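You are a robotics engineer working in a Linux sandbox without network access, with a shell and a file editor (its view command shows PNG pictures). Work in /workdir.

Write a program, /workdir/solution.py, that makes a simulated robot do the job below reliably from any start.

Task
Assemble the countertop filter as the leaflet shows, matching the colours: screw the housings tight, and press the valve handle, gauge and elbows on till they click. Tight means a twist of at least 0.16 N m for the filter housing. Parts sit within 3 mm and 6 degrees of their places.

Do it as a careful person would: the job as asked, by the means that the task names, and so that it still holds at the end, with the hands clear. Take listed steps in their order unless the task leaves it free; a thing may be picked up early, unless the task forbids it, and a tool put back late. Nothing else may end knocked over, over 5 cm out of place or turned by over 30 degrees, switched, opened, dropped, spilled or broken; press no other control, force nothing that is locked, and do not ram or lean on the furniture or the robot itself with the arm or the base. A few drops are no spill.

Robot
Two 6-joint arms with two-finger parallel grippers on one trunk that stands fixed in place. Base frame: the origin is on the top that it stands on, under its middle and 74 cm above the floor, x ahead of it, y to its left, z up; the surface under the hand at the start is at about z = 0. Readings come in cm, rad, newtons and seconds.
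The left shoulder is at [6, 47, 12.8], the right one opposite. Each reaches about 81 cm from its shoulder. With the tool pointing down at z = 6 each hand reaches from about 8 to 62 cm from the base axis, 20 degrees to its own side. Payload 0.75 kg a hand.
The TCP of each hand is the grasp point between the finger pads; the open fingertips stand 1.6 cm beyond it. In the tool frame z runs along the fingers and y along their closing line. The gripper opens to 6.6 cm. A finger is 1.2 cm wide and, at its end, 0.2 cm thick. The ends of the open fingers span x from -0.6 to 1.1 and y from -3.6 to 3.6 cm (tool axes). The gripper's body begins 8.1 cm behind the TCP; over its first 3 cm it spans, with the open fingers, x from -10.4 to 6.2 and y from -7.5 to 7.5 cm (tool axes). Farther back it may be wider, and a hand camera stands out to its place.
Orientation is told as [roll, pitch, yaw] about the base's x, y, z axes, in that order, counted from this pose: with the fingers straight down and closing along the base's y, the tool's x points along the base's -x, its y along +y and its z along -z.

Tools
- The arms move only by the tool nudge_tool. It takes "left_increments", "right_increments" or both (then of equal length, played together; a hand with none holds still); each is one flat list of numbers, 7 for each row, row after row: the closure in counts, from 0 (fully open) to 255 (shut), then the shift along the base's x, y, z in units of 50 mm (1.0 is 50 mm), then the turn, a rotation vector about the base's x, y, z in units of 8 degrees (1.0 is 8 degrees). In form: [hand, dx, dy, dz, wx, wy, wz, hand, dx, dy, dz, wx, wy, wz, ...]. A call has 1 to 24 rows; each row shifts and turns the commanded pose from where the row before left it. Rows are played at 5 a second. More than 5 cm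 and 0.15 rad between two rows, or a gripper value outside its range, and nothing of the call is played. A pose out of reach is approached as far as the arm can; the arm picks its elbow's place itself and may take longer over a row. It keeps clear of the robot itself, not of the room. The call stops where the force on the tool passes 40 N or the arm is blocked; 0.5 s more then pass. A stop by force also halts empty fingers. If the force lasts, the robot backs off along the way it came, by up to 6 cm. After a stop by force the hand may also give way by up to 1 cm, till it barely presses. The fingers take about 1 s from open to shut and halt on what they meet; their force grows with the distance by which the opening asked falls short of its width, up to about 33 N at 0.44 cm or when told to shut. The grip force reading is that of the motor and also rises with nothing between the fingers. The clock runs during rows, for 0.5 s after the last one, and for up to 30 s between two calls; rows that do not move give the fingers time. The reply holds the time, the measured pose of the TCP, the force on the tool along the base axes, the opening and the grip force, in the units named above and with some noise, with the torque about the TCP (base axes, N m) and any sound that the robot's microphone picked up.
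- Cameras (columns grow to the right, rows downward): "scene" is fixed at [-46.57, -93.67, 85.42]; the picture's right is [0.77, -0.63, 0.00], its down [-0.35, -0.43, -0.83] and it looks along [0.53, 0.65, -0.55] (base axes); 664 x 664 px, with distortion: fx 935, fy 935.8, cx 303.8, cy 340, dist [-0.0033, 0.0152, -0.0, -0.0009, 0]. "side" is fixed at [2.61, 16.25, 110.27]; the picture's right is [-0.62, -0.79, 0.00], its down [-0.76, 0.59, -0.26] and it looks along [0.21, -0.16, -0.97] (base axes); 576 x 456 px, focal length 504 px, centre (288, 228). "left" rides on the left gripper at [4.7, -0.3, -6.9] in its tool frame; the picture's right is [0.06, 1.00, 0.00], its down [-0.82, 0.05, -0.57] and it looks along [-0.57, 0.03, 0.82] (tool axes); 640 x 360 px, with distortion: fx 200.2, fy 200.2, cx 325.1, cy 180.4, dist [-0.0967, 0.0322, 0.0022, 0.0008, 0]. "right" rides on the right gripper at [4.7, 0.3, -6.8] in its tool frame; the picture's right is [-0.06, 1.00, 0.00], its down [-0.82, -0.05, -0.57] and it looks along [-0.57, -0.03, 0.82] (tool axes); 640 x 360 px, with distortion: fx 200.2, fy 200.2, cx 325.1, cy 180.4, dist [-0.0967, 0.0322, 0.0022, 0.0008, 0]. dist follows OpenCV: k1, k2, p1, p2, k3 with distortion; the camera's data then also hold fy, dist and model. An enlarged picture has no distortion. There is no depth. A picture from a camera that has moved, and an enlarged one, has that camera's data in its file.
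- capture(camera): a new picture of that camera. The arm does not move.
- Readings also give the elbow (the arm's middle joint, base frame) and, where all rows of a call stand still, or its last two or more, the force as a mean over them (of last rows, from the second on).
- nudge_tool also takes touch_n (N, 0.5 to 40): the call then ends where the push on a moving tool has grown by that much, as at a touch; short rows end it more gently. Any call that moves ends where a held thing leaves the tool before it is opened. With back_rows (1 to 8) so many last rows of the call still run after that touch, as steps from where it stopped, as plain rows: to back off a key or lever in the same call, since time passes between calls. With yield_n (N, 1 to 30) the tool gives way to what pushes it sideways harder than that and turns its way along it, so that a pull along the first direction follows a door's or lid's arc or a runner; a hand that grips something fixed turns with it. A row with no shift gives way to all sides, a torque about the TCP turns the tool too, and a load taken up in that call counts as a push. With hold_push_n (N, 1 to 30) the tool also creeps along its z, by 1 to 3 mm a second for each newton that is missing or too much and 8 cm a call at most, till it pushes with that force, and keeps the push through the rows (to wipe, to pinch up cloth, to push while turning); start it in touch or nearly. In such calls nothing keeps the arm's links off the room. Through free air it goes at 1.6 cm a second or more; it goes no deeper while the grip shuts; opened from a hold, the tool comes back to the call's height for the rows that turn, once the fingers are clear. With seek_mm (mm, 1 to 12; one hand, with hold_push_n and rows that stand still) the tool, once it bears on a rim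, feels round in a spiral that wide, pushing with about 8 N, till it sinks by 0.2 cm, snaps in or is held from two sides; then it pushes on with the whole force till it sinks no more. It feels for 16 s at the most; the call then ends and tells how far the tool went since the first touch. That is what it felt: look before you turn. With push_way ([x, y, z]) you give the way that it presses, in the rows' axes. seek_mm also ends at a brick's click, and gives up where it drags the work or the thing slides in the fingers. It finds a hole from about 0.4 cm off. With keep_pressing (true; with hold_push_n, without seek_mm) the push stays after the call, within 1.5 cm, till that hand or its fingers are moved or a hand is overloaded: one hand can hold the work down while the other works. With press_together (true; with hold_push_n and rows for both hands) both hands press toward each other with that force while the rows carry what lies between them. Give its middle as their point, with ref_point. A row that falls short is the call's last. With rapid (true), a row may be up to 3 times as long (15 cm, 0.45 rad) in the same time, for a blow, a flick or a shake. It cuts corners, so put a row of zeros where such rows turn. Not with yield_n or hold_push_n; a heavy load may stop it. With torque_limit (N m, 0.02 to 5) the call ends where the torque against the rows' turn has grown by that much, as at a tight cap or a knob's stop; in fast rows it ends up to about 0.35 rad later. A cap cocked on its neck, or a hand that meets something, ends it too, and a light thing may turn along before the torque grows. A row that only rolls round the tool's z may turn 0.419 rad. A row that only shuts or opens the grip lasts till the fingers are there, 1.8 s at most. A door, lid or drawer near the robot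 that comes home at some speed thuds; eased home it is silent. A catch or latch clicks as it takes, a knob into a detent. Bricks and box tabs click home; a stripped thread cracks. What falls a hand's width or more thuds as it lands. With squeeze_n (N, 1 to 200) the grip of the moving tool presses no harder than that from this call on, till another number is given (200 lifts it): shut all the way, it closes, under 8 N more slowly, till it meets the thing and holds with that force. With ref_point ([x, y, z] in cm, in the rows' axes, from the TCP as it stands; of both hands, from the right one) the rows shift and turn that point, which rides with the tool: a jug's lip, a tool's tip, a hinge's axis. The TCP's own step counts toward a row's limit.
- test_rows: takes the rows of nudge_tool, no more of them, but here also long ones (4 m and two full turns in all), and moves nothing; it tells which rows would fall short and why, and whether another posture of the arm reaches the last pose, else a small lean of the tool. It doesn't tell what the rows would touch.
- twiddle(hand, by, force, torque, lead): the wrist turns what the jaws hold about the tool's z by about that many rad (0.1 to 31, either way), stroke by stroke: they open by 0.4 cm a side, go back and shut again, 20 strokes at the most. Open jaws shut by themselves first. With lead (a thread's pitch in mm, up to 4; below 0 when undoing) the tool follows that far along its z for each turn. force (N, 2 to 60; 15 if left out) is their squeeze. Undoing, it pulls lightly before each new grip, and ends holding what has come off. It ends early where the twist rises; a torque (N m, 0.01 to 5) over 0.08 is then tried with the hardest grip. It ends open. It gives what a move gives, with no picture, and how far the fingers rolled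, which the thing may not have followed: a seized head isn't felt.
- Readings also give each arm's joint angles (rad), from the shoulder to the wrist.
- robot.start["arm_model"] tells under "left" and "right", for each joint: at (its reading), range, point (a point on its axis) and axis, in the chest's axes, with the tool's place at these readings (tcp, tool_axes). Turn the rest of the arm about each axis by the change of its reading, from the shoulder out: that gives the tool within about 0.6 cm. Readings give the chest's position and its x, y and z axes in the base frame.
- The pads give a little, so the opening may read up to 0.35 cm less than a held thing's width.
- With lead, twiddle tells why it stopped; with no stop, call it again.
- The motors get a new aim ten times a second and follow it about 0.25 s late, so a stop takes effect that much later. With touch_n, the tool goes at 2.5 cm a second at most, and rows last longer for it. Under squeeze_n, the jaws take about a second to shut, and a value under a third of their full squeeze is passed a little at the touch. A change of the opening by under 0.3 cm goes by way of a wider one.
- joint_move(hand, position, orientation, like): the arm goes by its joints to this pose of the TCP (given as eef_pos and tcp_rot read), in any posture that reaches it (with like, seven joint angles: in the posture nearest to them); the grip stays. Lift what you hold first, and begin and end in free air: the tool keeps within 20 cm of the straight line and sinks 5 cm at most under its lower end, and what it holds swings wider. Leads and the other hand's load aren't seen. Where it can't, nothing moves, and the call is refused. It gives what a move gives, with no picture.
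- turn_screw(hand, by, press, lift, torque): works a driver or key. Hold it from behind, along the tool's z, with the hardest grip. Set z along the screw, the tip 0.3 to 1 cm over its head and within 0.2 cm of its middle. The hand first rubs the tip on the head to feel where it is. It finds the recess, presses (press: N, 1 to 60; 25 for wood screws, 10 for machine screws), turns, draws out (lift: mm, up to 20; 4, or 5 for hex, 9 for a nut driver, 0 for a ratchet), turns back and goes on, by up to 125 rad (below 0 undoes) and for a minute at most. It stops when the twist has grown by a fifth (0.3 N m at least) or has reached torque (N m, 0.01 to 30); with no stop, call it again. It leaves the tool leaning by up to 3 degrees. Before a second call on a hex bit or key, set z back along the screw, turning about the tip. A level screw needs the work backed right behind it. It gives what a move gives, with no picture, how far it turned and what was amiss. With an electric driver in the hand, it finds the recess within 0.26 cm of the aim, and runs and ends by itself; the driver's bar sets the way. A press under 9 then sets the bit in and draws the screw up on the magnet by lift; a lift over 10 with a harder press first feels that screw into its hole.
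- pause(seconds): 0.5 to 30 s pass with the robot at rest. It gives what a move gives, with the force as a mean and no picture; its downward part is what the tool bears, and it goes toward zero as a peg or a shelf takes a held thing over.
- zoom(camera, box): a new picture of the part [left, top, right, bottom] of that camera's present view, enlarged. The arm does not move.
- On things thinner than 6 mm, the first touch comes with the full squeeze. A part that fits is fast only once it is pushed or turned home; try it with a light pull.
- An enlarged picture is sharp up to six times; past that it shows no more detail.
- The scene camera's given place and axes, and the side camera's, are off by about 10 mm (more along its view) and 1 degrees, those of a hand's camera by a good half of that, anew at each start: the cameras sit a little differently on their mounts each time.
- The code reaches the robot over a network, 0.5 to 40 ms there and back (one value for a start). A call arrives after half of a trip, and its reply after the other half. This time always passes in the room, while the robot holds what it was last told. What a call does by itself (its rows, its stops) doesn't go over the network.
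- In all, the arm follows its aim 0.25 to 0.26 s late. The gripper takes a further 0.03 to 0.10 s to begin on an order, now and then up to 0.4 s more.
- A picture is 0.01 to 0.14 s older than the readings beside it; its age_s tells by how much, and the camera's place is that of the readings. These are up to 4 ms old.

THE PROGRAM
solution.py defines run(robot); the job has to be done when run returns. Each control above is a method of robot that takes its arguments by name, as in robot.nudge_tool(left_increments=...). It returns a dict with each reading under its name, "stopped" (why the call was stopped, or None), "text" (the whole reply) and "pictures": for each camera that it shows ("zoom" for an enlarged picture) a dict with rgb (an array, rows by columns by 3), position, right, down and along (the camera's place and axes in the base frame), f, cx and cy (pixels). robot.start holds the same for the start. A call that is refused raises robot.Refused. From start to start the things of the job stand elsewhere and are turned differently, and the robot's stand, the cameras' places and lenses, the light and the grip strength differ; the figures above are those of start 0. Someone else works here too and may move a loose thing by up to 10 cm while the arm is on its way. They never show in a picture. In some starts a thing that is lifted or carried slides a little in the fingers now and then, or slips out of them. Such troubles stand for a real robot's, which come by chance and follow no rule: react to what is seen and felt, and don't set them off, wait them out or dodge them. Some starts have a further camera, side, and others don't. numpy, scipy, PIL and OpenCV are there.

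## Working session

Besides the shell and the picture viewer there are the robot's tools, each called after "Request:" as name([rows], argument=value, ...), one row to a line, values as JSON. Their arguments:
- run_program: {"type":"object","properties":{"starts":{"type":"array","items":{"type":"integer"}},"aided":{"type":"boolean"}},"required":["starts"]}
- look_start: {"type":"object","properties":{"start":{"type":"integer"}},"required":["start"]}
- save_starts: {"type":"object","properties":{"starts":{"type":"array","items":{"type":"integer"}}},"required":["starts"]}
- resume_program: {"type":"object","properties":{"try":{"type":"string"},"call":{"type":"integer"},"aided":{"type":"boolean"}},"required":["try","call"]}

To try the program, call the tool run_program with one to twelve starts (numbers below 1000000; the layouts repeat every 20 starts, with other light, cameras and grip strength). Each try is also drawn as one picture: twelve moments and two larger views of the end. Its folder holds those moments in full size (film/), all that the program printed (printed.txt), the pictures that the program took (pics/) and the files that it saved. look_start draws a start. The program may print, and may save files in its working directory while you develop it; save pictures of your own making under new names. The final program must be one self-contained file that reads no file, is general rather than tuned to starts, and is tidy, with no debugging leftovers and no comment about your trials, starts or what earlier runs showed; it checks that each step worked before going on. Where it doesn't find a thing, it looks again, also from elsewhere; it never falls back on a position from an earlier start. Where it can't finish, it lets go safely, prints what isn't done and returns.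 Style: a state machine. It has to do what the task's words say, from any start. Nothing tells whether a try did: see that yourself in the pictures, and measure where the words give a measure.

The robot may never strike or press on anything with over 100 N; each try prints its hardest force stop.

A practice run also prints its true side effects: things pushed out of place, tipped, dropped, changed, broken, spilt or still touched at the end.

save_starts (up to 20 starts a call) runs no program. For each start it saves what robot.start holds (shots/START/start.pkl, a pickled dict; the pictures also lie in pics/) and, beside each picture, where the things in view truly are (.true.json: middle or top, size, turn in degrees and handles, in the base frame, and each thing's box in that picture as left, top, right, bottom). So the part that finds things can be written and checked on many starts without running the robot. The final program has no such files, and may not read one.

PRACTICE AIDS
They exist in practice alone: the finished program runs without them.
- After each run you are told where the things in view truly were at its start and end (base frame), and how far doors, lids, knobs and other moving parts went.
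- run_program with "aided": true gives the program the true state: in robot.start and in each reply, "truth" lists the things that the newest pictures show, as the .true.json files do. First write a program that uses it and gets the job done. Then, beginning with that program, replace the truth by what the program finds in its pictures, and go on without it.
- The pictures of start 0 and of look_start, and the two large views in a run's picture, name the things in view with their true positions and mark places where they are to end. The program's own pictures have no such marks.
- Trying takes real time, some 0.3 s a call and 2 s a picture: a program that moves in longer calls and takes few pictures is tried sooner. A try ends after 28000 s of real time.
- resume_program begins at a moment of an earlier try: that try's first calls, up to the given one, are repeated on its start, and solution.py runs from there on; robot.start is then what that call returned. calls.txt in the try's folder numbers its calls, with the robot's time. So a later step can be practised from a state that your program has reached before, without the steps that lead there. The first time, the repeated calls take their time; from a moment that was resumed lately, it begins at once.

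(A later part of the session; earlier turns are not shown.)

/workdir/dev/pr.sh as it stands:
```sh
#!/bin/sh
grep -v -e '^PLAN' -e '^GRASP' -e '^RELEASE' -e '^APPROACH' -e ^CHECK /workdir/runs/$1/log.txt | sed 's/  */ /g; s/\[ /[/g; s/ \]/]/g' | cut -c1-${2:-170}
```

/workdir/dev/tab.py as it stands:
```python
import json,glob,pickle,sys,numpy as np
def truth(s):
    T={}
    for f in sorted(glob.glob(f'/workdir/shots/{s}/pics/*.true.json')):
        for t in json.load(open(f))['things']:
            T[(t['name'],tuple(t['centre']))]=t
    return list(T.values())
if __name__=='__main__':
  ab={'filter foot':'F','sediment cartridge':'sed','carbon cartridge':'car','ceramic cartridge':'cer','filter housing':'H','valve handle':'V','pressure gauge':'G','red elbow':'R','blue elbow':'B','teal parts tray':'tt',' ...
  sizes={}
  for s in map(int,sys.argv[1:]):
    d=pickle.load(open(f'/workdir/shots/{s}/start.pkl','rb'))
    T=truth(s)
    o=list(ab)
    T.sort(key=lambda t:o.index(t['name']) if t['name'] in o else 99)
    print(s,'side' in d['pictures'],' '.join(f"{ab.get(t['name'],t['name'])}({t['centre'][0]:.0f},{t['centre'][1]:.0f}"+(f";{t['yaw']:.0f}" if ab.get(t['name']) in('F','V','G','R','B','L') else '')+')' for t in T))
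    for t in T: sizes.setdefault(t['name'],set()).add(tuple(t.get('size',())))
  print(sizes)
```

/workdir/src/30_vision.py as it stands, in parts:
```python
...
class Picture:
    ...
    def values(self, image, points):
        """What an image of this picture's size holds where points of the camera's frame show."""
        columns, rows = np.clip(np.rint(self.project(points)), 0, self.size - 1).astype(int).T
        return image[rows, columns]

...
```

Request:
run_program(starts=[3,4,6,9], aided=true)

```text
start 3: the program ran to its end; ended at 911 s after 319 calls; force stops 1, the hardest at 60 N; side effects: none; picture: runs/024_start3/film.png
truly, at the start (base frame, cm): filter foot middle [37.4, -5.4, 2.7], turned -79.0 degrees; sediment cartridge middle [30.2, 28.2, 4.5], turned -157.0 degrees; carbon cartridge middle [17.2, 10.5, 4.1], turned 0.0 degrees; ceramic cartridge middle [19.0, 29.0, 4.1], turned 119.0 degrees; filter housing middle [19.0, -19.1, 4.7], turned -73.0 degrees; filter housing middle [31.8, -44.9, 5.1], turned 176.0 degrees; filter housing middle [34.5, -37.4, 5.1], turned -97.0 degrees; valve handle middle [14.1, -33.9, 0.8], turned 35.0 degrees; pressure gauge middle [23.3, 39.6, 1.4], turned 36.0 degrees; red elbow middle [23.9, 19.3, 2.0], turned 168.0 degrees; blue elbow middle [48.1, 20.7, 2.0], turned 86.0 degrees; teal parts tray middle [35.5, 24.0, 0.7], turned -90.0 degrees; filter leaflet middle [61.5, -17.6, 13.3], turned -89.0 degrees; beige parts tray middle [35.5, -37.0, 0.6], turned -90.0 degrees
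truly, at the end (base frame, cm): filter foot middle [37.4, -5.4, 2.7], turned -79.0 degrees; sediment cartridge middle [30.2, 28.2, 4.5], turned -157.0 degrees; carbon cartridge middle [17.2, 10.5, 4.1], turned 0.0 degrees; ceramic cartridge middle [19.0, 29.0, 4.1], turned 119.0 degrees; filter housing middle [19.0, -19.1, 4.7], turned -73.0 degrees; filter housing middle [31.9, -44.2, 5.1], turned 174.0 degrees; filter housing middle [34.8, -36.8, 5.1], turned -99.0 degrees; valve handle middle [32.4, -1.9, 4.3], turned 101.0 degrees; pressure gauge middle [15.9, 35.0, 2.0], turned -163.0 degrees; red elbow middle [23.9, 19.3, 2.0], turned 168.0 degrees; blue elbow middle [48.1, 20.7, 2.0], turned 86.0 degrees; beige parts tray middle [35.8, -36.4, 0.6], turned -91.0 degrees; teal parts tray middle [35.5, 24.0, 0.7], turned -90.0 degrees; blue checked towel middle [42.7, -69.3, 1.6], its own corners [[29.3, -68.2, 0.1], [33.7, -75.6, 0.5], [56.6, -68.1, 0.3], [46.5, -55.6, 0.1]], 30% lying open; filter leaflet middle [61.5, -17.6, 13.3], turned -89.0 degrees; green napkin middle [14.8, -68.6, 1.8], its own corners [[11.7, -67.0, 0.1], [10.7, -79.1, 1.0], [24.3, -68.1, 5.1], [21.8, -60.9, 0.1]], 30% lying open
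gauge, plan: no hand can bring the part to its seat
gauge, approach: the part isn't where it was
Not done: sediment cartridge, carbon cartridge, ceramic cartridge, housing of the sediment cartridge, housing

start 4: the program ran to its end; ended at 2233 s after 716 calls; force stops 0; side effects: none; picture: runs/024_start4/film.png
truly, at the start (base frame, cm): filter foot middle [34.8, -12.0, 2.7], turned -86.0 degrees; sediment cartridge middle [14.3, 16.5, 4.1], turned -90.0 degrees; carbon cartridge middle [34.6, 17.0, 4.5], turned -135.0 degrees; ceramic cartridge middle [32.6, 28.1, 4.5], turned -164.0 degrees; filter housing middle [9.4, -29.5, 4.7], turned -19.0 degrees; filter housing middle [37.0, -47.3, 5.1], turned 161.0 degrees; filter housing middle [29.6, -33.7, 5.1], turned 119.0 degrees; valve handle middle [29.6, -42.6, 1.2], turned -140.0 degrees; pressure gauge middle [48.0, 36.3, 1.4], turned -132.0 degrees; red elbow middle [23.3, 12.6, 2.0], turned 23.0 degrees; blue elbow middle [16.1, 29.9, 1.6], turned 75.0 degrees; teal parts tray middle [30.5, 19.0, 0.7], turned -90.0 degrees; filter leaflet middle [57.6, -14.2, 13.3], turned -89.0 degrees; beige parts tray middle [30.5, -42.0, 0.6], turned -90.0 degrees
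truly, at the end (base frame, cm): filter foot middle [34.8, -12.0, 2.7], turned -86.0 degrees; sediment cartridge middle [14.3, 16.5, 4.1], turned -90.0 degrees; carbon cartridge middle [34.6, 17.0, 4.5], turned -135.0 degrees; ceramic cartridge middle [32.6, 28.1, 4.5], turned -164.0 degrees; filter housing middle [9.4, -29.5, 4.7], turned -19.0 degrees; filter housing middle [37.2, -47.2, 5.1], turned 162.0 degrees; filter housing middle [29.4, -33.5, 5.1], turned 115.0 degrees; valve handle middle [30.3, -7.9, 4.3], turned -86.0 degrees; pressure gauge middle [39.6, 36.7, 1.4], turned -10.0 degrees; red elbow middle [23.3, 12.6, 2.0], turned 23.0 degrees; blue elbow middle [16.1, 29.9, 1.6], turned 75.0 degrees; beige parts tray middle [30.6, -41.9, 0.6], turned -90.0 degrees; teal parts tray middle [30.5, 19.0, 0.7], turned -90.0 degrees; blue checked towel middle [37.7, -74.3, 1.6], its own corners [[24.3, -73.2, 0.1], [28.7, -80.6, 0.5], [51.6, -73.1, 0.3], [41.5, -60.6, 0.1]], 30% lying open; filter leaflet middle [57.6, -14.2, 13.3], turned -89.0 degrees
gauge, search: the part doesn't show anywhere
gauge, approach: the part isn't where it was
Not done: sediment cartridge, carbon cartridge, ceramic cartridge, housing of the sediment cartridge, housing

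start 6: the program ran to its end; ended at 667 s after 275 calls; force stops 0; side effects: none; picture: runs/024_start6/film.png
truly, at the start (base frame, cm): filter foot middle [31.2, -10.3, 2.7], turned -92.0 degrees; sediment cartridge middle [48.7, 38.9, 4.1], turned 94.0 degrees; carbon cartridge middle [16.3, 16.1, 4.1], turned -61.0 degrees; ceramic cartridge middle [23.5, 33.0, 4.1], turned 109.0 degrees; filter housing middle [43.6, -8.7, 4.7], turned 14.0 degrees; filter housing middle [45.3, -46.6, 5.1], turned -24.0 degrees; filter housing middle [37.2, -34.0, 5.1], turned -133.0 degrees; valve handle middle [28.4, -56.7, 0.8], turned 161.0 degrees; pressure gauge middle [35.8, 15.9, 1.8], turned -131.0 degrees; red elbow middle [20.0, 0.6, 1.6], turned 7.0 degrees; blue elbow middle [47.9, 13.8, 2.0], turned 161.0 degrees; teal parts tray middle [35.5, 19.0, 0.7], turned -90.0 degrees; filter leaflet middle [62.2, -10.2, 13.3], turned -90.0 degrees; beige parts tray middle [35.5, -42.0, 0.6], turned -90.0 degrees
truly, at the end (base frame, cm): filter foot middle [31.2, -10.3, 2.7], turned -92.0 degrees; sediment cartridge middle [48.7, 38.9, 4.1], turned 94.0 degrees; carbon cartridge middle [16.3, 16.1, 4.1], turned -61.0 degrees; ceramic cartridge middle [23.5, 33.0, 4.1], turned 109.0 degrees; filter housing middle [43.6, -8.7, 4.7], turned 14.0 degrees; filter housing middle [45.3, -46.6, 5.1], turned -24.0 degrees; filter housing middle [37.2, -34.0, 5.1], turned -133.0 degrees; valve handle middle [27.2, -5.8, 4.3], turned -92.0 degrees; pressure gauge middle [36.1, 19.1, 1.8], turned 94.0 degrees; red elbow middle [20.0, 0.6, 1.6], turned 7.0 degrees; blue elbow middle [47.5, 13.9, 2.0], turned 161.0 degrees; beige parts tray middle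 [35.5, -42.0, 0.6], turned -90.0 degrees; teal parts tray middle [35.1, 19.1, 0.7], turned -90.0 degrees; blue checked towel middle [42.7, -74.3, 1.6], its own corners [[29.3, -73.2, 0.1], [33.7, -80.6, 0.5], [56.6, -73.1, 0.3], [46.5, -60.6, 0.1]], 30% lying open; green napkin middle [14.8, -73.6, 1.8], its own corners [[11.7, -72.0, 0.1], [10.7, -84.1, 1.0], [24.3, -73.1, 5.1], [21.8, -65.9, 0.1]], 30% lying open
gauge, reroute: the part can't be set down
gauge, reroute: the part can't be set down
Not done: sediment cartridge, carbon cartridge, ceramic cartridge, housing of the sediment cartridge, housing

start 9: the program ran to its end; ended at 414 s after 221 calls; force stops 1, the hardest at 40 N; side effects: none; picture: runs/024_start9/film.png
truly, at the start (base frame, cm): filter foot middle [32.3, -8.3, 2.7], turned -145.0 degrees; sediment cartridge middle [33.0, 30.0, 4.5], turned 32.0 degrees; carbon cartridge middle [54.6, 30.7, 4.1], turned 79.0 degrees; ceramic cartridge middle [16.0, 21.3, 4.1], turned 171.0 degrees; filter housing middle [6.3, -19.8, 4.7], turned 43.0 degrees; filter housing middle [26.8, -41.1, 5.1], turned -40.0 degrees; filter housing middle [27.5, -31.8, 5.1], turned 69.0 degrees; valve handle middle [46.5, -36.6, 1.2], turned 159.0 degrees; pressure gauge middle [32.6, 44.2, 1.4], turned 173.0 degrees; red elbow middle [46.7, 39.2, 1.6], turned 152.0 degrees; blue elbow middle [23.6, 39.5, 0.8], turned -122.0 degrees; teal parts tray middle [35.5, 24.0, 0.7], turned -90.0 degrees; filter leaflet middle [62.0, 2.0, 13.3], turned -87.0 degrees; beige parts tray middle [35.5, -37.0, 0.6], turned -90.0 degrees
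truly, at the end (base frame, cm): filter foot middle [32.3, -8.3, 2.7], turned -145.0 degrees; sediment cartridge middle [33.0, 30.0, 4.5], turned 32.0 degrees; carbon cartridge middle [54.6, 30.7, 4.1], turned 79.0 degrees; ceramic cartridge middle [16.0, 21.3, 4.1], turned 171.0 degrees; filter housing middle [6.3, -19.8, 4.7], turned 43.0 degrees; filter housing middle [36.5, -42.7, 5.1], turned -39.0 degrees; filter housing middle [37.1, -33.4, 5.1], turned 70.0 degrees; valve handle middle [56.8, -41.9, 1.0], turned -115.0 degrees; pressure gauge middle [32.6, 44.2, 1.4], turned 173.0 degrees; red elbow middle [46.7, 39.2, 1.6], turned 152.0 degrees; blue elbow middle [23.6, 39.5, 0.8], turned -122.0 degrees; beige parts tray middle [45.3, -38.4, 0.6], turned -89.0 degrees; teal parts tray middle [35.5, 24.0, 0.7], turned -90.0 degrees; blue checked towel middle [42.7, -69.3, 1.6], its own corners [[29.2, -68.2, 0.1], [33.7, -75.6, 0.5], [56.6, -68.1, 0.3], [46.4, -55.6, 0.1]], 30% lying open; green napkin middle [14.7, -68.6, 1.8], its own corners [[11.7, -67.0, 0.1], [10.7, -79.1, 1.0], [24.3, -68.1, 5.1], [21.7, -60.9, 0.1]], 30% lying open
valve handle, grasp: the fingers don't get round the part
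valve handle, approach: the part isn't where it was
Not done: sediment cartridge, carbon cartridge, ceramic cartridge, housing of the sediment cartridge, housing
```

```bash
cd /workdir/dev && cat > br.sh <<'E'
#!/bin/sh
# brief log
grep -v -e '^[A-Z][A-Z]' /workdir/runs/$1/log.txt | sed 's/  */ /g; s/\[ /[/g; s/ \]/]/g' | awk '{k=$2; if (k==p && (k=="part"||k=="sight"||k=="seated")) {h=$0} else { if (h!="") print h; h=""; print }; p=k}' | awk '$1=="identify"{ if ($(NF-1)<0.45) next } {print}' | sed -E 's/([0-9]\.[0-9])[0-9]( |\])/\1\2/g' | cut -c1-${2:-130}
E
chmod +x br.sh; sed -i 's/ | sed -E .* | cut/ | cut/' br.sh; ./br.sh 024_start9 | head -70; python3 - <<'E'
import json,glob
from tab import truth
for n in range(20):
    T=truth(n)
    T=T.values() if isinstance(T,dict) else T
    print(n,[(t['name'],t['centre'][2]) for t in T if any(k in t['name'] for k in('elbow','gauge','cartr','housing','handle')) and round(t['centre'][2],1) not in {'e':(1.6,2.0),'g':(1.4,1.8),'c':(4.1,4.5),'ho':(4.7,5.1),'ha':(.8,1.2)}[t['name'].split()[-1][:2 if t['name'].split()[-1][0]=='h' else 1]]],end=' ')
E
```

```text
 foot [32.41 -8.21 3.] tilt[0. 0.] yaw -144.3 leaflet [52.75 1.6] spots 738 [-0.3 0.4 -0.6 1.2 0.2 0.6] [1.1 0.7 -1. -2.5 0.4 0.9]
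 sedi[33. 30.] carb[54. 31.] cera[16. 21.] filt[28. -32.] filt[27. -41.] filt[6. -20.] valv[47. -36.] pres[33. 44.] red [46. 39.] 
 plan right w 1.2 lean 0 eff 0.4=0.1+0.3 from [46.9 -36.5 0.2] to SEAT[33.5 -2.2 3.5]
 29 part [47.05 -36.41 0.33] tilt[-0.6 -1.1] yaw -19.8 sh 0.96 miss [-0.07 0.21 4.51]
 33 part [47.01 -36.34 0.41] tilt[0.1 -1.9] yaw -19.7 sh 0.95 miss [0.11 0.08 -0.02]
 DROP
valve handle, lift: dropped
 identify [47.86 -38.57 1.07] -> [47.9 -38.49 1.24] tilt 3 sh 0.92 4s
 plan right w 1.2 lean 0 eff 0.9=0.5+0.3 from [47.9 -38.5 0.4] to SEAT[33.5 -2.2 3.5]
 44 part [47.86 -38.73 0.7] tilt[2.6 1.8] yaw -34.8 sh 0.74 miss [-0.22 -0.01 4.55]
 54 part [48.65 -38.94 0.89] tilt[3.9 6.] yaw -35.8 sh 0.62 miss [-0.01 -0.08 0.19]
 DROP
valve handle, lift: dropped
 identify [47.69 -41.41 0.76] -> [47.71 -41.34 1.04] tilt 89 sh 0.97 4s
 plan right w 4.4 lean -38 eff 15.6=9.7+5.8 from [48.4 -41.7 1.] to SEAT[33.5 -2.2 3.5]
 65 part [48.82 -41.76 1.15] tilt[-51.2 25.6] yaw -116.4 sh 0.94 miss [3.16 -0.21 3.07]
 75 part [49.88 -41.65 1.44] tilt[-55.8 3.5] yaw -103.7 sh 0.68 miss [-0.58 -0.42 0.07]
valve handle, grasp: the fingers don't get round the part
 foot [32.42 -8.15 3.] tilt[0. 0.] yaw -144.4 leaflet [52.81 1.86] spots 713 [-0.4 0.4 -0.8 1.5 0.7 0.7] [1.1 0.6 -1.4 -2.3 0.7 1.
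 sedi[33. 30.] carb[55. 31.] cera[16. 21.] filt[30. -42.] filt[31. -32.] filt[6. -20.] valv[50. -42.] pres[33. 44.] red [46. 39.] 
 plan right w 1.2 lean 0 eff 0.4=0.1+0.4 from [50.2 -41.6 0.2] to SEAT[33.6 -2.2 3.5]
 101 part [50.19 -41.63 0.21] tilt[0.1 -0.1] yaw 63.2 sh 0.44 miss [0.04 0.03 4.71]
valve handle, approach: the part isn't where it was
 identify [50.19 -41.56 0.74] -> [50.18 -41.45 0.9] tilt 88 sh 0.97 3s
 identify [51.09 -39.72 0.78] -> [50.18 -41.45 0.91] tilt 89 sh 0.97 3s
 plan right w 4.4 lean -38 eff 23.0=17.2+5.8 from [50.9 -41.8 0.9] to SEAT[33.6 -2.2 3.5]
 109 part [51.46 -42.08 1.23] tilt[-50.6 26.7] yaw -117.3 sh 0.91 miss [2.73 -0.11 2.99]
 125 part [53.26 -45.65 -3.04] tilt[-39.3 34.7] yaw -117.0 sh 0.66 miss [1.88 -2.21 4.11]
valve handle, grasp: the fingers don't get round the part
 ! 126 stopped in row 2 (right hand): the force on the tool passed its limit at 40 N (the readings are from after the stop); the c
valve handle, recover: stopped in row 2 (right hand): the force on the tool passed its limit at 40 N (the readings are from after 
 foot [32.24 -8.18 3.] tilt[0. 0.] yaw -144.2 leaflet [52.51 1.68] spots 759 [-0.3 0.4 -0.4 0.9 0.2 0.4] [1.3 0.5 -1. -2.3 0.6 1.1
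 sedi[33. 30.] carb[55. 31.] cera[16. 21.] filt[31. -33.] filt[30. -42.] filt[6. -20.] valv[51. -41.] pres[32. 44.] red [46. 39.] 
 plan right w 1.2 lean 0 eff 0.4=0.1+0.4 from [50.6 -41.5 0.2] to SEAT[33.3 -2.2 3.5]
 153 part [50.55 -41.5 0.18] tilt[0. -0.] yaw 65.7 sh 0.44 miss [-0.06 -0.02 4.61]
valve handle, approach: the part isn't where it was
 identify [50.84 -41.48 0.73] -> [50.8 -41.39 0.92] tilt 89 sh 0.95 3s
 identify [51.76 -39.66 0.78] -> [50.79 -41.41 0.93] tilt 88 sh 0.94 3s
 plan right w 4.4 lean -38 eff 31.0=25.2+5.8 from [51.5 -41.7 0.9] to SEAT[33.3 -2.2 3.5]
 161 part [51.99 -42. 1.16] tilt[-51.2 25.7] yaw -116.3 sh 0.92 miss [2.96 -0.22 3.08]
 171 part [53.24 -40.82 1.54] tilt[-29.9 46.7] yaw -133.8 sh 0.58 miss [0.61 0.67 -0.02]
valve handle, grasp: the fingers don't get round the part
 identify [53.39 -41.38 0.76] -> [53.35 -41.31 0.96] tilt 88 sh 0.97 3s
 plan right w 4.4 lean -38 eff 38.8=32.9+5.8 from [54.1 -41.6 0.9] to SEAT[33.3 -2.2 3.5]
 178 part [54.56 -41.89 1.18] tilt[-51.9 24.2] yaw -114.6 sh 0.96 miss [2.83 -0.18 3.13]
 188 part [58.2 -42.48 0.75] tilt[-44.2 35.2] yaw -125.4 sh 0.87 miss [-0.26 0.45 1.11]
valve handle, grasp: the fingers don't get round the part
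 foot [32.45 -8.12 3.] tilt[0. 0.] yaw -144.4 leaflet [52.71 1.96] spots 717 [-0.3 0.3 -0.7 1.5 0.6 0.7] [1. 0.6 -1.3 -2.3 0.7 0.9
 sedi[33. 30.] carb[55. 31.] cera[16. 21.] filt[37. -33.] filt[37. -43.] filt[6. -20.] valv[57. -42.] pres[32. 44.] red [46. 39.] 
 plan right w 1.2 lean -5 eff 0.7=0.3+0.4 from [57. -41.8 0.2] to SEAT[33.6 -2.1 3.5]
 215 part [56.96 -41.81 0.2] tilt[0.1 0.] yaw -113.3 sh 0.43 miss [-0.5 0.01 4.66]
valve handle, approach: the part isn't where it was
Not done: sediment cartridge, carbon cartridge, ceramic cartridge, housing of the sediment cartridge, housing of the carbon cartri
0 [] 1 [] 2 [] 3 [] 4 [] 5 [] 6 [] 7 [] 8 [] 9 [('blue elbow', 0.8)] 10 [] 11 [] 12 [] 13 [] 14 [] 15 [] 16 [] 17 [] 18 [] 19 [] 
```

```bash
cd /workdir/dev && ./pr.sh 024_start9 130 | grep -E "^ (6[5-9]|7[0-5]|17[89]|18[0-8]) "; python3 ov.py 024_start9 65 71 75 184
```

```text
 65 part [48.82 -41.76 1.15] tilt[-51.2 25.6] yaw -116.4 sh 0.94 miss [3.16 -0.21 3.07]
 67 part [48.73 -41.86 0.85] tilt[-45.7 33.2] yaw -124.6 sh 0.84 miss [1.32 -0.02 1.08]
 69 part [49.51 -42.15 0.55] tilt[-41.5 36.7] yaw -126.9 sh 0.84 miss [0.16 0.03 1.13]
 71 part [49.75 -40.84 1.49] tilt[-53.9 13.5] yaw -108.6 sh 0.64 miss [0.69 0.02 -0.39]
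 73 part [49.41 -41.14 1.51] tilt[-55.8 2.1] yaw -99.1 sh 0.67 miss [0.03 -0.14 -0.32]
 75 part [49.88 -41.65 1.44] tilt[-55.8 3.5] yaw -103.7 sh 0.68 miss [-0.58 -0.42 0.07]
 178 part [54.56 -41.89 1.18] tilt[-51.9 24.2] yaw -114.6 sh 0.96 miss [2.83 -0.18 3.13]
 180 part [54.59 -41.88 1.22] tilt[-52.2 23.6] yaw -114.5 sh 0.75 miss [1.35 -0.1 0.92]
 182 part [55.07 -42. 1.09] tilt[-49.3 29.1] yaw -120.4 sh 0.87 miss [0.3 -0.02 0.56]
 184 part [55.87 -42.2 0.99] tilt[-47.9 31.2] yaw -122.1 sh 0.89 miss [-0.16 0.09 0.88]
 186 part [56.84 -42.34 0.88] tilt[-45.9 33.6] yaw -124.3 sh 0.90 miss [-0.18 0.3 0.96]
 188 part [58.2 -42.48 0.75] tilt[-44.2 35.2] yaw -125.4 sh 0.87 miss [-0.26 0.45 1.11]
```

View /workdir/v/a.png

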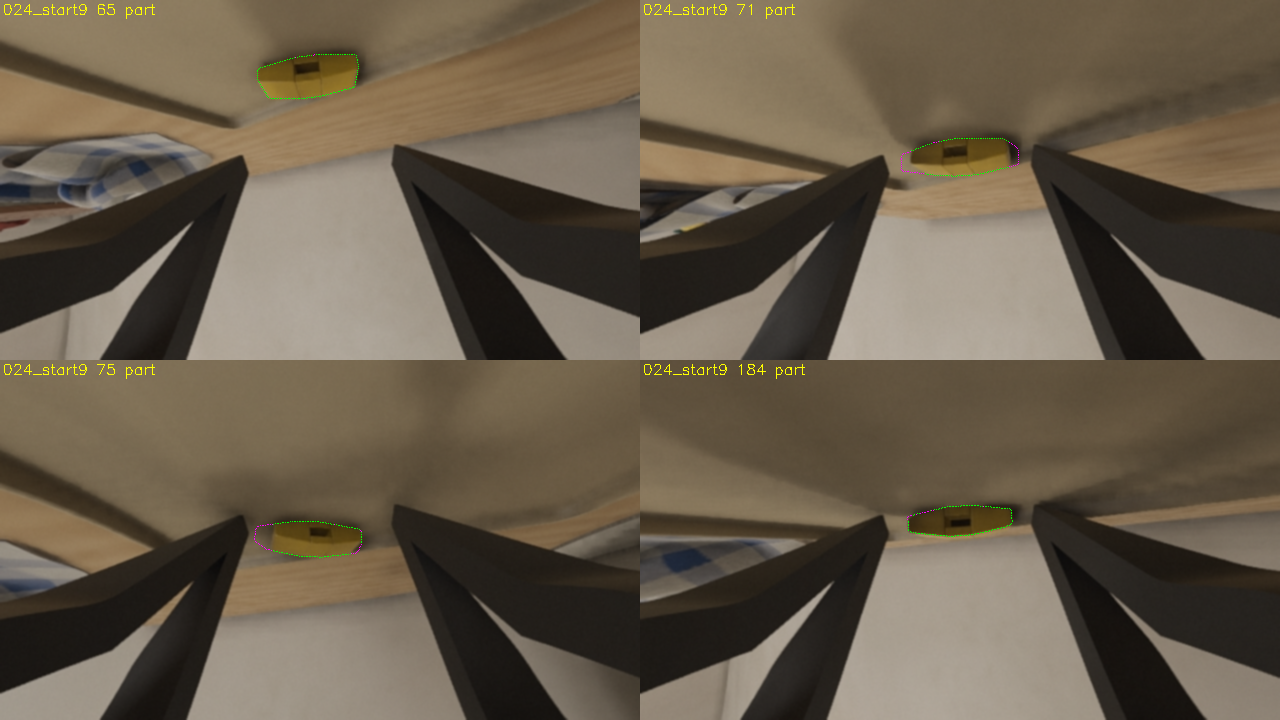

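```bash
cd /workdir/dev && sed -i 's/^grep -v -e/grep -v -e "^   foot" -e "^   sedi" -e DROP -e/' br.sh; for n in 3 6; do echo == $n; ./br.sh 024_start$n 110 | head -62; done
```

```text
== 3
 plan right w 1.2 lean -17 eff 1.9=0.8+1.1 from [13.8 -33.9 0.2] to SEAT[32.4 -2. 3.5]
 29 part [13.94 -33.66 0.01] tilt[-0.2 0.1] yaw 34.5 sh 0.96 miss [-1.5 0.06 4.71]
 33 part [13.99 -33.58 -0.01] tilt[0.7 0.7] yaw 34.4 sh 0.97 miss [-0. -0.08 0.]
valve handle, lift: dropped
 identify [11.67 -34.75 0.94] -> [11.78 -34.54 0.9] tilt 1 sh 0.96 4s
 plan right w 1.2 lean -24 eff 4.4=2.5+1.9 from [11.8 -34.5 0.1] to SEAT[32.4 -2. 3.5]
 44 part [11.81 -34.43 -0.01] tilt[0.8 -1.] yaw 40.5 sh 0.96 miss [-1.92 -0.17 4.41]
 48 part [11.83 -34.33 -0.03] tilt[1.3 -0.5] yaw 40.6 sh 0.97 miss [-0.01 -0.02 0.06]
 ! 51 stopped in row 9 (right hand): the force on the tool passed its limit at 60 N (the readings are from aft
valve handle, lift: stopped in row 9 (right hand): the force on the tool passed its limit at 60 N (the reading
 plan right w 1.2 lean -22 eff 5.1=0.0+1.2 from [11.7 -34.1 8.7] to [10. -12. 0.]
 identify [10.06 -11.9 0.94] -> [10.04 -11.85 0.61] tilt 3 sh 0.97 4s
 identify [10.32 -10. 1.01] -> [10.05 -11.84 0.64] tilt 3 sh 0.97 4s
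 plan right w 1.2 lean 0 eff 0.8=0.4+0.3 from [10. -11.9 -0.2] to SEAT[32.4 -2. 3.5]
 66 part [9.93 -11.7 0.1] tilt[3. 1.3] yaw 89.6 sh 0.96 miss [-0.05 -0.11 4.53]
 72 part [9.88 -11.7 0.1] tilt[4.8 2.5] yaw 89.1 sh 0.90 miss [-0.02 0.07 0.03]
 75 held w 1.18 dev [0.02 0.01 -0.04][-2. 0.7 -0.9] sh 0.95
 77 sight [0.08 0.04 4.37] tilt[0.5 0.4] yaw -179.6 sh 0.83 foot 0.92/379 Fz -1 TRUE [0.13 0.04 4.1] yaw 180.0
 87 sight [-0.07 -0. 1.81] tilt[0.8 -0.4] yaw -179.5 sh 0.93 foot 0.84/317 Fz 1 TRUE [-0.09 -0.02 1.7] yaw -17
 ! 88 None snap ['heard: snap', 'stops so far: 1, the hardest at 60 N']
 89 sight [0.01 -0.03 0.53] tilt[0.6 0.3] yaw -179.8 sh 0.88 foot 0.77/246 Fz 7 TRUE [0.01 -0.04 0.5] yaw 180.
 twist F [1.4 2.9 1.2] turned 0.00 fast True
 93 seated [-0.05 0.02 0.1] tilt[0. -0.2] yaw -0.1 sh 0.86 foot 0.90/389 pad [-0.12 0.04 5.37] TRUE [0.01 -0.0
 plan left w 4.0 lean 0 eff 3.8=0.0+0.0 from [23.1 39.7 0.2] to [14. -0. 0.]
 96 part [23.51 39.39 -0.13] tilt[0.5 -0.4] yaw 35.2 sh 0.91 miss [-0.17 -0.17 5.17]
 plan left w 4.0 lean 0 eff 3.8=0.0+0.0 from [23.5 39.4 -0.1] to [14. -0. 0.]
 98 part [23.5 39.38 -0.1] tilt[0.5 -0.7] yaw 35.7 sh 0.89 miss [0.09 -0.04 4.66]
 104 part [23.53 39.38 -0.02] tilt[0.3 -1.1] yaw 36.0 sh 0.93 miss [-0.05 0.09 -0.04]
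gauge, lift: dropped
 identify [16.24 35. 2.19] -> [16. 35.03 2.09] tilt 93 sh 0.63 5s
 plan left w 4.0 lean 0 eff 3.8=0.0+0.0 from [23.5 39.4 -0.1] to [14. -0. 0.]
gauge, plan: no hand can bring the part to its seat
 identify [16.34 35.08 2.17] -> [16.04 34.87 1.96] tilt 94 sh 0.50 7s
 identify [15.87 34.96 2.21] -> [15.81 34.94 1.82] tilt 92 sh 0.70 5s
 plan left w 4.0 lean 0 eff 3.8=0.0+0.0 from [23.5 39.4 -0.1] to [14. -0. 0.]
gauge, plan: no hand can bring the part to its seat
 plan right w 4.0 lean 0 eff 0.3=0.1+0.2 from [49.6 -63.1 0.2] to SEAT[34. -10.6 3.5]
 151 part [49.58 -63.14 0.2] tilt[0.1 -0.1] yaw -61.0 sh 0.15 miss [0.04 0.14 4.75]
gauge, approach: the part isn't where it was
 identify [50.11 -62.34 2.19] -> [50.27 -62.39 1.97] tilt 90 sh 0.59 10s
 identify [15.82 34.96 2.23] -> [15.9 34.97 2.12] tilt 91 sh 0.61 6s
 plan right w 4.0 lean 0 eff 0.3=0.1+0.2 from [49.6 -63.1 0.2] to SEAT[34. -10.6 3.5]
gauge, plan: no hand can bring the part to its seat
 identify [15.26 36.23 2.2] -> [15.96 34.88 1.85] tilt 94 sh 0.55 7s
 identify [15.77 34.83 2.2] -> [15.74 34.83 1.82] tilt 92 sh 0.69 6s
 plan right w 4.0 lean 0 eff 0.3=0.1+0.2 from [49.6 -63.1 0.2] to SEAT[34. -10.6 3.5]
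gauge, plan: no hand can bring the part to its seat
 identify [16.04 35.14 2.18] -> [15.75 35.1 2.01] tilt 95 sh 0.54 5s
 identify [16.33 35.37 2.24] -> [15.82 35.09 2.44] tilt 90 sh 0.65 5s
 plan right w 4.0 lean 0 eff 0.3=0.1+0.2 from [49.6 -63.1 0.2] to SEAT[34. -10.6 3.5]
gauge, plan: no hand can bring the part to its seat
 identify [16.07 35.15 2.18] -> [15.7 35.01 2.07] tilt 91 sh 0.54 6s
 identify [15.89 34.93 2.14] -> [15.6 34.74 1.75] tilt 93 sh 0.72 5s
 plan right w 4.0 lean 0 eff 0.3=0.1+0.2 from [49.6 -63.1 0.2] to SEAT[34. -10.6 3.5]
gauge, plan: no hand can bring the part to its seat
 identify [15.85 35.03 2.19] -> [15.76 34.92 2.1] tilt 94 sh 0.55 7s
 identify [15.51 36.52 2.18] -> [15.83 35.09 2.4] tilt 90 sh 0.65 4s
 identify [32.13 28.76 2.2] -> [30.74 28.82 2.29] tilt 90 sh 0.75 5s
 plan right w 4.0 lean 0 eff 0.3=0.1+0.2 from [49.6 -63.1 0.2] to SEAT[34. -10.6 3.5]
gauge, plan: no hand can bring the part to its seat
 plan right w 4.0 lean 0 eff 0.3=0.1+0.2 from [45.4 -59.3 0.2] to SEAT[34. -10.6 3.5]
 314 part [45.37 -59.28 0.16] tilt[0. 0.] yaw 0.2 sh 0.10 miss [0.11 0.46 4.51]
== 6
 plan right w 1.2 lean 0 eff 0.3=0.0+0.3 from [28.4 -56.6 0.2] to SEAT[27. -5.6 3.5]
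 29 part [28.71 -56.7 0.08] tilt[-0. -0.1] yaw -18.0 sh 0.96 miss [-0.27 -0.05 4.83]
 33 part [28.68 -56.67 0.23] tilt[-0. -0.6] yaw -18.3 sh 0.84 miss [-0.02 -0. -0.23]
valve handle, lift: dropped
 identify [29.92 -61.22 1.02] -> [29.94 -61.17 0.67] tilt 87 sh 0.95 4s
 plan right w 4.4 lean -45 eff 12.9=6.2+6.7 from [29.7 -61.9 0.6] to SEAT[27. -5.6 3.5]
 44 part [29.79 -62.19 0.84] tilt[16.2 54.9] yaw 164.1 sh 0.93 miss [2.6 -0.02 3.49]
 54 part [29.75 -62.25 0.79] tilt[16.4 54.9] yaw 163.1 sh 0.64 miss [0.07 -0.11 0.42]
valve handle, grasp: the fingers don't get round the part
 identify [29.91 -60.93 0.73] -> [29.94 -61.19 0.67] tilt 90 sh 0.97 4s
 plan right w 4.4 lean -45 eff 22.4=15.7+6.7 from [29.7 -62. 0.7] to SEAT[27. -5.6 3.5]
 61 part [29.81 -62.21 0.85] tilt[14.6 55.3] yaw 164.1 sh 0.94 miss [2.69 -0.33 3.31]
 71 part [29.76 -62.23 0.78] tilt[17.2 54.6] yaw 162.2 sh 0.74 miss [0.25 -0.02 0.2]
 74 held w 4.3 dev [0.35 0. 0.42][0.4 19.1 0.5] sh 0.93
valve handle, aim: the part has turned in the fingers
 plan right w 4.4 lean -26 eff 7.1=0.0+3.3 from [29.4 -62. 7.6] to [32. -62. 0.]
valve handle, set_down: the part has turned in the fingers
 plan right w 4.4 lean -11 eff 2.1=0.0+2.1 from [32. -61.8 7.5] to SEAT[27. -5.6 3.5]
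 84 sight [-0.03 0.06 4.32] tilt[0.6 1.8] yaw -179.5 sh 0.75 foot 0.91/559 Fz 2 TRUE [-0.15 -0.06 3.8] yaw -17
 96 sight [-0.46 1. 1.47] tilt[1.5 -0.9] yaw 179.7 sh 0.80 foot 0.90/533 Fz 15 TRUE [-0.49 0.83 0.9] yaw -179.
valve handle, insert: the part doesn't go down
 plan right w 4.4 lean -11 eff 6.5=0.0+2.7 from [28. -4.9 7.5] to [16. -18. 0.]
 plan right w 1.2 lean 0 eff 0.3=0.0+0.3 from [16.9 -18.1 0.2] to SEAT[27. -5.5 3.5]
 129 part [17.02 -17.88 -0.07] tilt[0.9 0.1] yaw 91.7 sh 0.95 miss [-0.15 -0.18 4.88]
 133 part [17. -17.92 -0.01] tilt[0.8 0.6] yaw 91.4 sh 0.97 miss [-0.04 0.04 0.14]
valve handle, lift: dropped
 plan right w 1.2 lean 0 eff 0.4=0.1+0.3 from [16.9 -12.6 0.2] to SEAT[26.8 -5.4 3.5]
 163 part [16.87 -12.5 -0.02] tilt[0.1 0.1] yaw 89.3 sh 0.96 miss [-0.04 0.09 4.92]
 169 part [16.86 -12.46 0.01] tilt[0.8 0.9] yaw 89.8 sh 0.96 miss [0.02 -0.01 -0.06]
 172 held w 1.18 dev [-0.01 0.02 0.01][-1.4 0.5 -0.1] sh 0.97
 174 sight [-0.01 0.12 4.45] tilt[-0.1 0.9] yaw -179.7 sh 0.92 foot 0.90/385 Fz -0 TRUE [0.04 0.15 4.4] yaw 0.
 180 sight [-0.04 0.01 1.86] tilt[0.3 0.4] yaw -179.7 sh 0.91 foot 0.84/329 Fz 1 TRUE [0.04 0.05 1.8] yaw 0.0
 ! 181 None snap ['heard: snap']
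 182 sight [-0.01 -0.04 0.51] tilt[0.5 1.1] yaw -179.9 sh 0.94 foot 0.77/260 Fz 7 TRUE [0.05 -0.05 0.5] yaw 0.
 twist F [-0.1 -0.9 -2.6] turned 0.00 fast True
 186 seated [0.01 0.02 0.05] tilt[0.1 -0.3] yaw -0.4 sh 0.93 foot 0.90/390 pad [-0.17 0.07 5.38] TRUE [0.04 0.
 identify [35.47 16.5 1.64] -> [35.56 17.09 1.36] tilt 0 sh 0.86 11s
 identify [36.35 17.9 1.91] -> [35.6 17.13 1.33] tilt 1 sh 0.85 8s
 plan left w 4.0 lean 24 eff 4.0=1.6+2.4 from [35.6 17.1 -0.] to SEAT[26.6 -14.1 3.5]
 204 part [35.18 15.8 0.36] tilt[0.7 -0.8] yaw -131.7 sh 0.92 miss [0.42 -0.01 4.61]
 208 part [35.22 15.76 0.43] tilt[0.6 -0.3] yaw -131.5 sh 0.88 miss [-0.05 0.09 -0.11]
gauge, lift: dropped
 identify [36.99 19.58 2.22] -> [36.96 19.65 2.35] tilt 85 sh 0.47 7s
 identify [36.39 19.6 1.56] -> [36.61 19.53 1.28] tilt 176 sh 0.68 7s
 plan left w 4.0 lean -135 eff 11.9=6.8+5.1 from [36.7 19.5 2.6] to [37.4 24. 2.]
 240 part [36.45 20.03 3.22] tilt[-2. 0.9] yaw 130.5 sh 0.75 miss [3.58 -0.01 3.9]
 246 part [36.49 19.88 3.26] tilt[0.5 -5.] yaw -18.5 sh 0.82 miss [0.14 0.04 0.05]
 249 held w 3.84 dev [-0.01 0.01 0.2][-21.3 -4.6 -22.7] sh 0.70
gauge, set_down: the part has turned in the fingers
 plan left w 4.0 lean -135 eff 11.9=6.8+5.1 from [36.7 19.5 2.6] to [37.4 24. 2.]
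gauge, reroute: the part can't be set down
 plan left w 4.0 lean -135 eff 11.9=6.8+5.1 from [36.7 19.5 2.6] to [37.4 24. 2.]
gauge, reroute: the part can't be set down
 plan left w 4.0 lean -135 eff 11.9=6.8+5.1 from [36.7 19.5 2.6] to [37.4 24. 2.]
gauge, reroute: the part can't be set down
 plan left w 4.0 lean -135 eff 11.9=6.8+5.1 from [36.7 19.5 2.6] to [37.4 24. 2.]
gauge, reroute: the part can't be set down
 plan left w 4.0 lean -135 eff 11.9=6.8+5.1 from [36.7 19.5 2.6] to [37.4 24. 2.]
gauge, reroute: the part can't be set down
 plan left w 4.0 lean -135 eff 11.9=6.8+5.1 from [36.7 19.5 2.6] to [37.4 24. 2.]
gauge, reroute: the part can't be set down
 plan left w 4.0 lean -135 eff 11.9=6.8+5.1 from [36.7 19.5 2.6] to [37.4 24. 2.]
```

```bash
cd /workdir/dev && ./br.sh 024_start4 110 | head -48; python3 ov.py 024_start6 z 240 246 249 74
```

```text
 plan right w 1.2 lean 10 eff 2.2=1.6+0.6 from [29.2 -42.7 0.2] to SEAT[30.2 -7.9 3.5]
 29 part [29.79 -42.42 0.4] tilt[-0.5 0.6] yaw 39.6 sh 0.91 miss [0.17 0.25 4.63]
 35 part [29.81 -42.36 0.42] tilt[1.3 -0.9] yaw 39.8 sh 0.94 miss [-0.07 0.11 -0.15]
valve handle, lift: dropped
 identify [32.04 -41.08 1.02] -> [32.07 -40.95 1.05] tilt 5 sh 0.97 5s
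 identify [33.5 -39.69 1.] -> [32.16 -40.92 0.71] tilt 6 sh 0.96 5s
 plan right w 4.4 lean -10 eff 5.7=3.7+2.0 from [32.1 -40.9 0.3] to SEAT[30.2 -7.9 3.5]
 47 part [32.32 -40.93 0.07] tilt[0.3 -4.6] yaw -142.6 sh 0.90 miss [-1.25 -0.16 4.93]
 51 part [32.38 -40.91 0.27] tilt[0.2 -3.7] yaw -142.4 sh 0.74 miss [0.04 -0.03 0.19]
valve handle, lift: dropped
 identify [32.44 -40.39 1.05] -> [32.5 -40.32 1.21] tilt 2 sh 0.97 5s
 plan right w 1.2 lean 0 eff 3.4=3.1+0.3 from [32.5 -40.3 0.4] to SEAT[30.2 -7.9 3.5]
 62 part [32.91 -40.08 0.06] tilt[0.1 -2.5] yaw 34.4 sh 0.91 miss [-0.26 0.03 5.24]
 72 part [32.88 -40.14 0.31] tilt[0.6 -0.8] yaw 34.2 sh 0.97 miss [0.16 0.3 0.19]
valve handle, grasp: the fingers don't get round the part
 plan right w 4.4 lean -10 eff 5.1=3.1+2.0 from [32.3 -40.5 0.2] to SEAT[30.2 -7.9 3.5]
 98 part [32.82 -40.31 0.35] tilt[-1. 1.3] yaw 33.8 sh 0.96 miss [-0.86 -0.4 4.46]
 102 part [32.85 -40.28 0.38] tilt[-1.6 2.] yaw 33.6 sh 0.97 miss [-0.03 0.14 0.05]
 105 held w 4.29 dev [-0.05 0.01 0.07][0.4 1.9 0.2] sh 0.97
 107 sight [0. -0.17 4.54] tilt[0.6 0.3] yaw 180.0 sh 0.85 foot 0.90/574 Fz 2 TRUE [-0.01 -0.1 4.6] yaw 0.0
 109 sight [-0.22 -0.69 2.71] tilt[0.5 23.2] yaw -179.9 sh 0.85 foot 0.88/543 Fz 1 TRUE [-0.1 0. 2.8] yaw 0.0
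valve handle, aim: the part has turned in the fingers
 plan right w 4.4 lean -32 eff 4.4=0.0+4.4 from [29.6 -7.5 7.7] to SEAT[30.4 -7.6 3.5]
 113 sight [-0.07 -0.21 4.46] tilt[0. 0.8] yaw -179.6 sh 0.79 foot 0.84/722 Fz -1 TRUE [-0.1 0.1 4.5] yaw 0.0
 123 sight [0.03 0.6 0.46] tilt[0. -0.5] yaw -179.9 sh 0.93 foot 0.89/624 Fz 4 TRUE [0.05 0.8 0.4] yaw 0.0
valve handle, insert: the part doesn't go down
 plan right w 4.4 lean -31 eff 8.1=0.0+4.3 from [31.2 -7.5 7.4] to [20. -16. 0.]
 identify [20.53 -16.53 0.95] -> [20.47 -16.45 0.93] tilt 2 sh 0.97 3s
 identify [21.19 -14.78 1.02] -> [20.48 -16.41 0.92] tilt 3 sh 0.97 4s
 plan right w 1.2 lean 0 eff 0.8=0.4+0.3 from [20.4 -16.4 0.1] to SEAT[30.5 -7.5 3.5]
 137 part [20.6 -16.14 0.1] tilt[2. -0.8] yaw 60.1 sh 0.96 miss [-0.15 -0.11 4.68]
 141 part [20.62 -16.07 0.09] tilt[1.5 -0.6] yaw 60.3 sh 0.97 miss [-0.05 -0.09 0.01]
 144 held w 1.19 dev [-0.08 0.02 0.][0.2 -0.8 0.] sh 0.91
 146 sight [0. 0.43 4.47] tilt[-0. 0.8] yaw 178.9 sh 0.95 foot 0.91/400 Fz -0 TRUE [0.03 0.5 4.4] yaw -1.0
 154 sight [-0.03 0. 1.85] tilt[0.6 0.4] yaw -180.0 sh 0.96 foot 0.83/332 Fz 1 TRUE [-0. -0. 1.9] yaw 0.0
 ! 155 None snap ['heard: snap']
 156 sight [-0.03 -0.02 0.46] tilt[0.8 1.2] yaw -179.9 sh 0.96 foot 0.80/270 Fz 5 TRUE [-0. -0. 0.5] yaw 0.0
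 twist F [-0.6 -1.2 -2.1] turned 0.00 fast True
 160 seated [0. 0.02 0.05] tilt[0.1 -0.3] yaw -0.0 sh 0.95 foot 0.91/401 pad [-0.08 0.02 5.2] TRUE [-0. -0. 0.
 plan left w 4.0 lean 0 eff 4.0=0.0+0.1 from [48.1 36.3 0.2] to [14. -0. 0.]
 163 part [48.09 36.23 -0.05] tilt[0.3 0.1] yaw -132.7 sh 0.90 miss [0.05 0.04 5.14]
 plan left w 4.0 lean 0 eff 3.9=0.0+0.1 from [48.1 36.2 -0.] to [14. -0. 0.]
 165 part [48.05 36.2 -0.05] tilt[0.7 -0.1] yaw -132.8 sh 0.92 miss [-0.01 -0.02 4.81]
 169 part [48.07 36.19 0.1] tilt[0.3 -0.1] yaw -132.5 sh 0.93 miss [0.08 -0.06 0.04]
gauge, lift: dropped
 identify [39.58 36.56 1.52] -> [39.59 36.59 1.47] tilt 175 sh 0.50 8s
 identify [29.44 -9.79 5.08] -> [29.2 -7.78 5.03] tilt 86 sh 0.60 6s
 identify [42.35 -50.1 2.18] -> [42.5 -49.55 2.03] tilt 94 sh 0.63 5s
```

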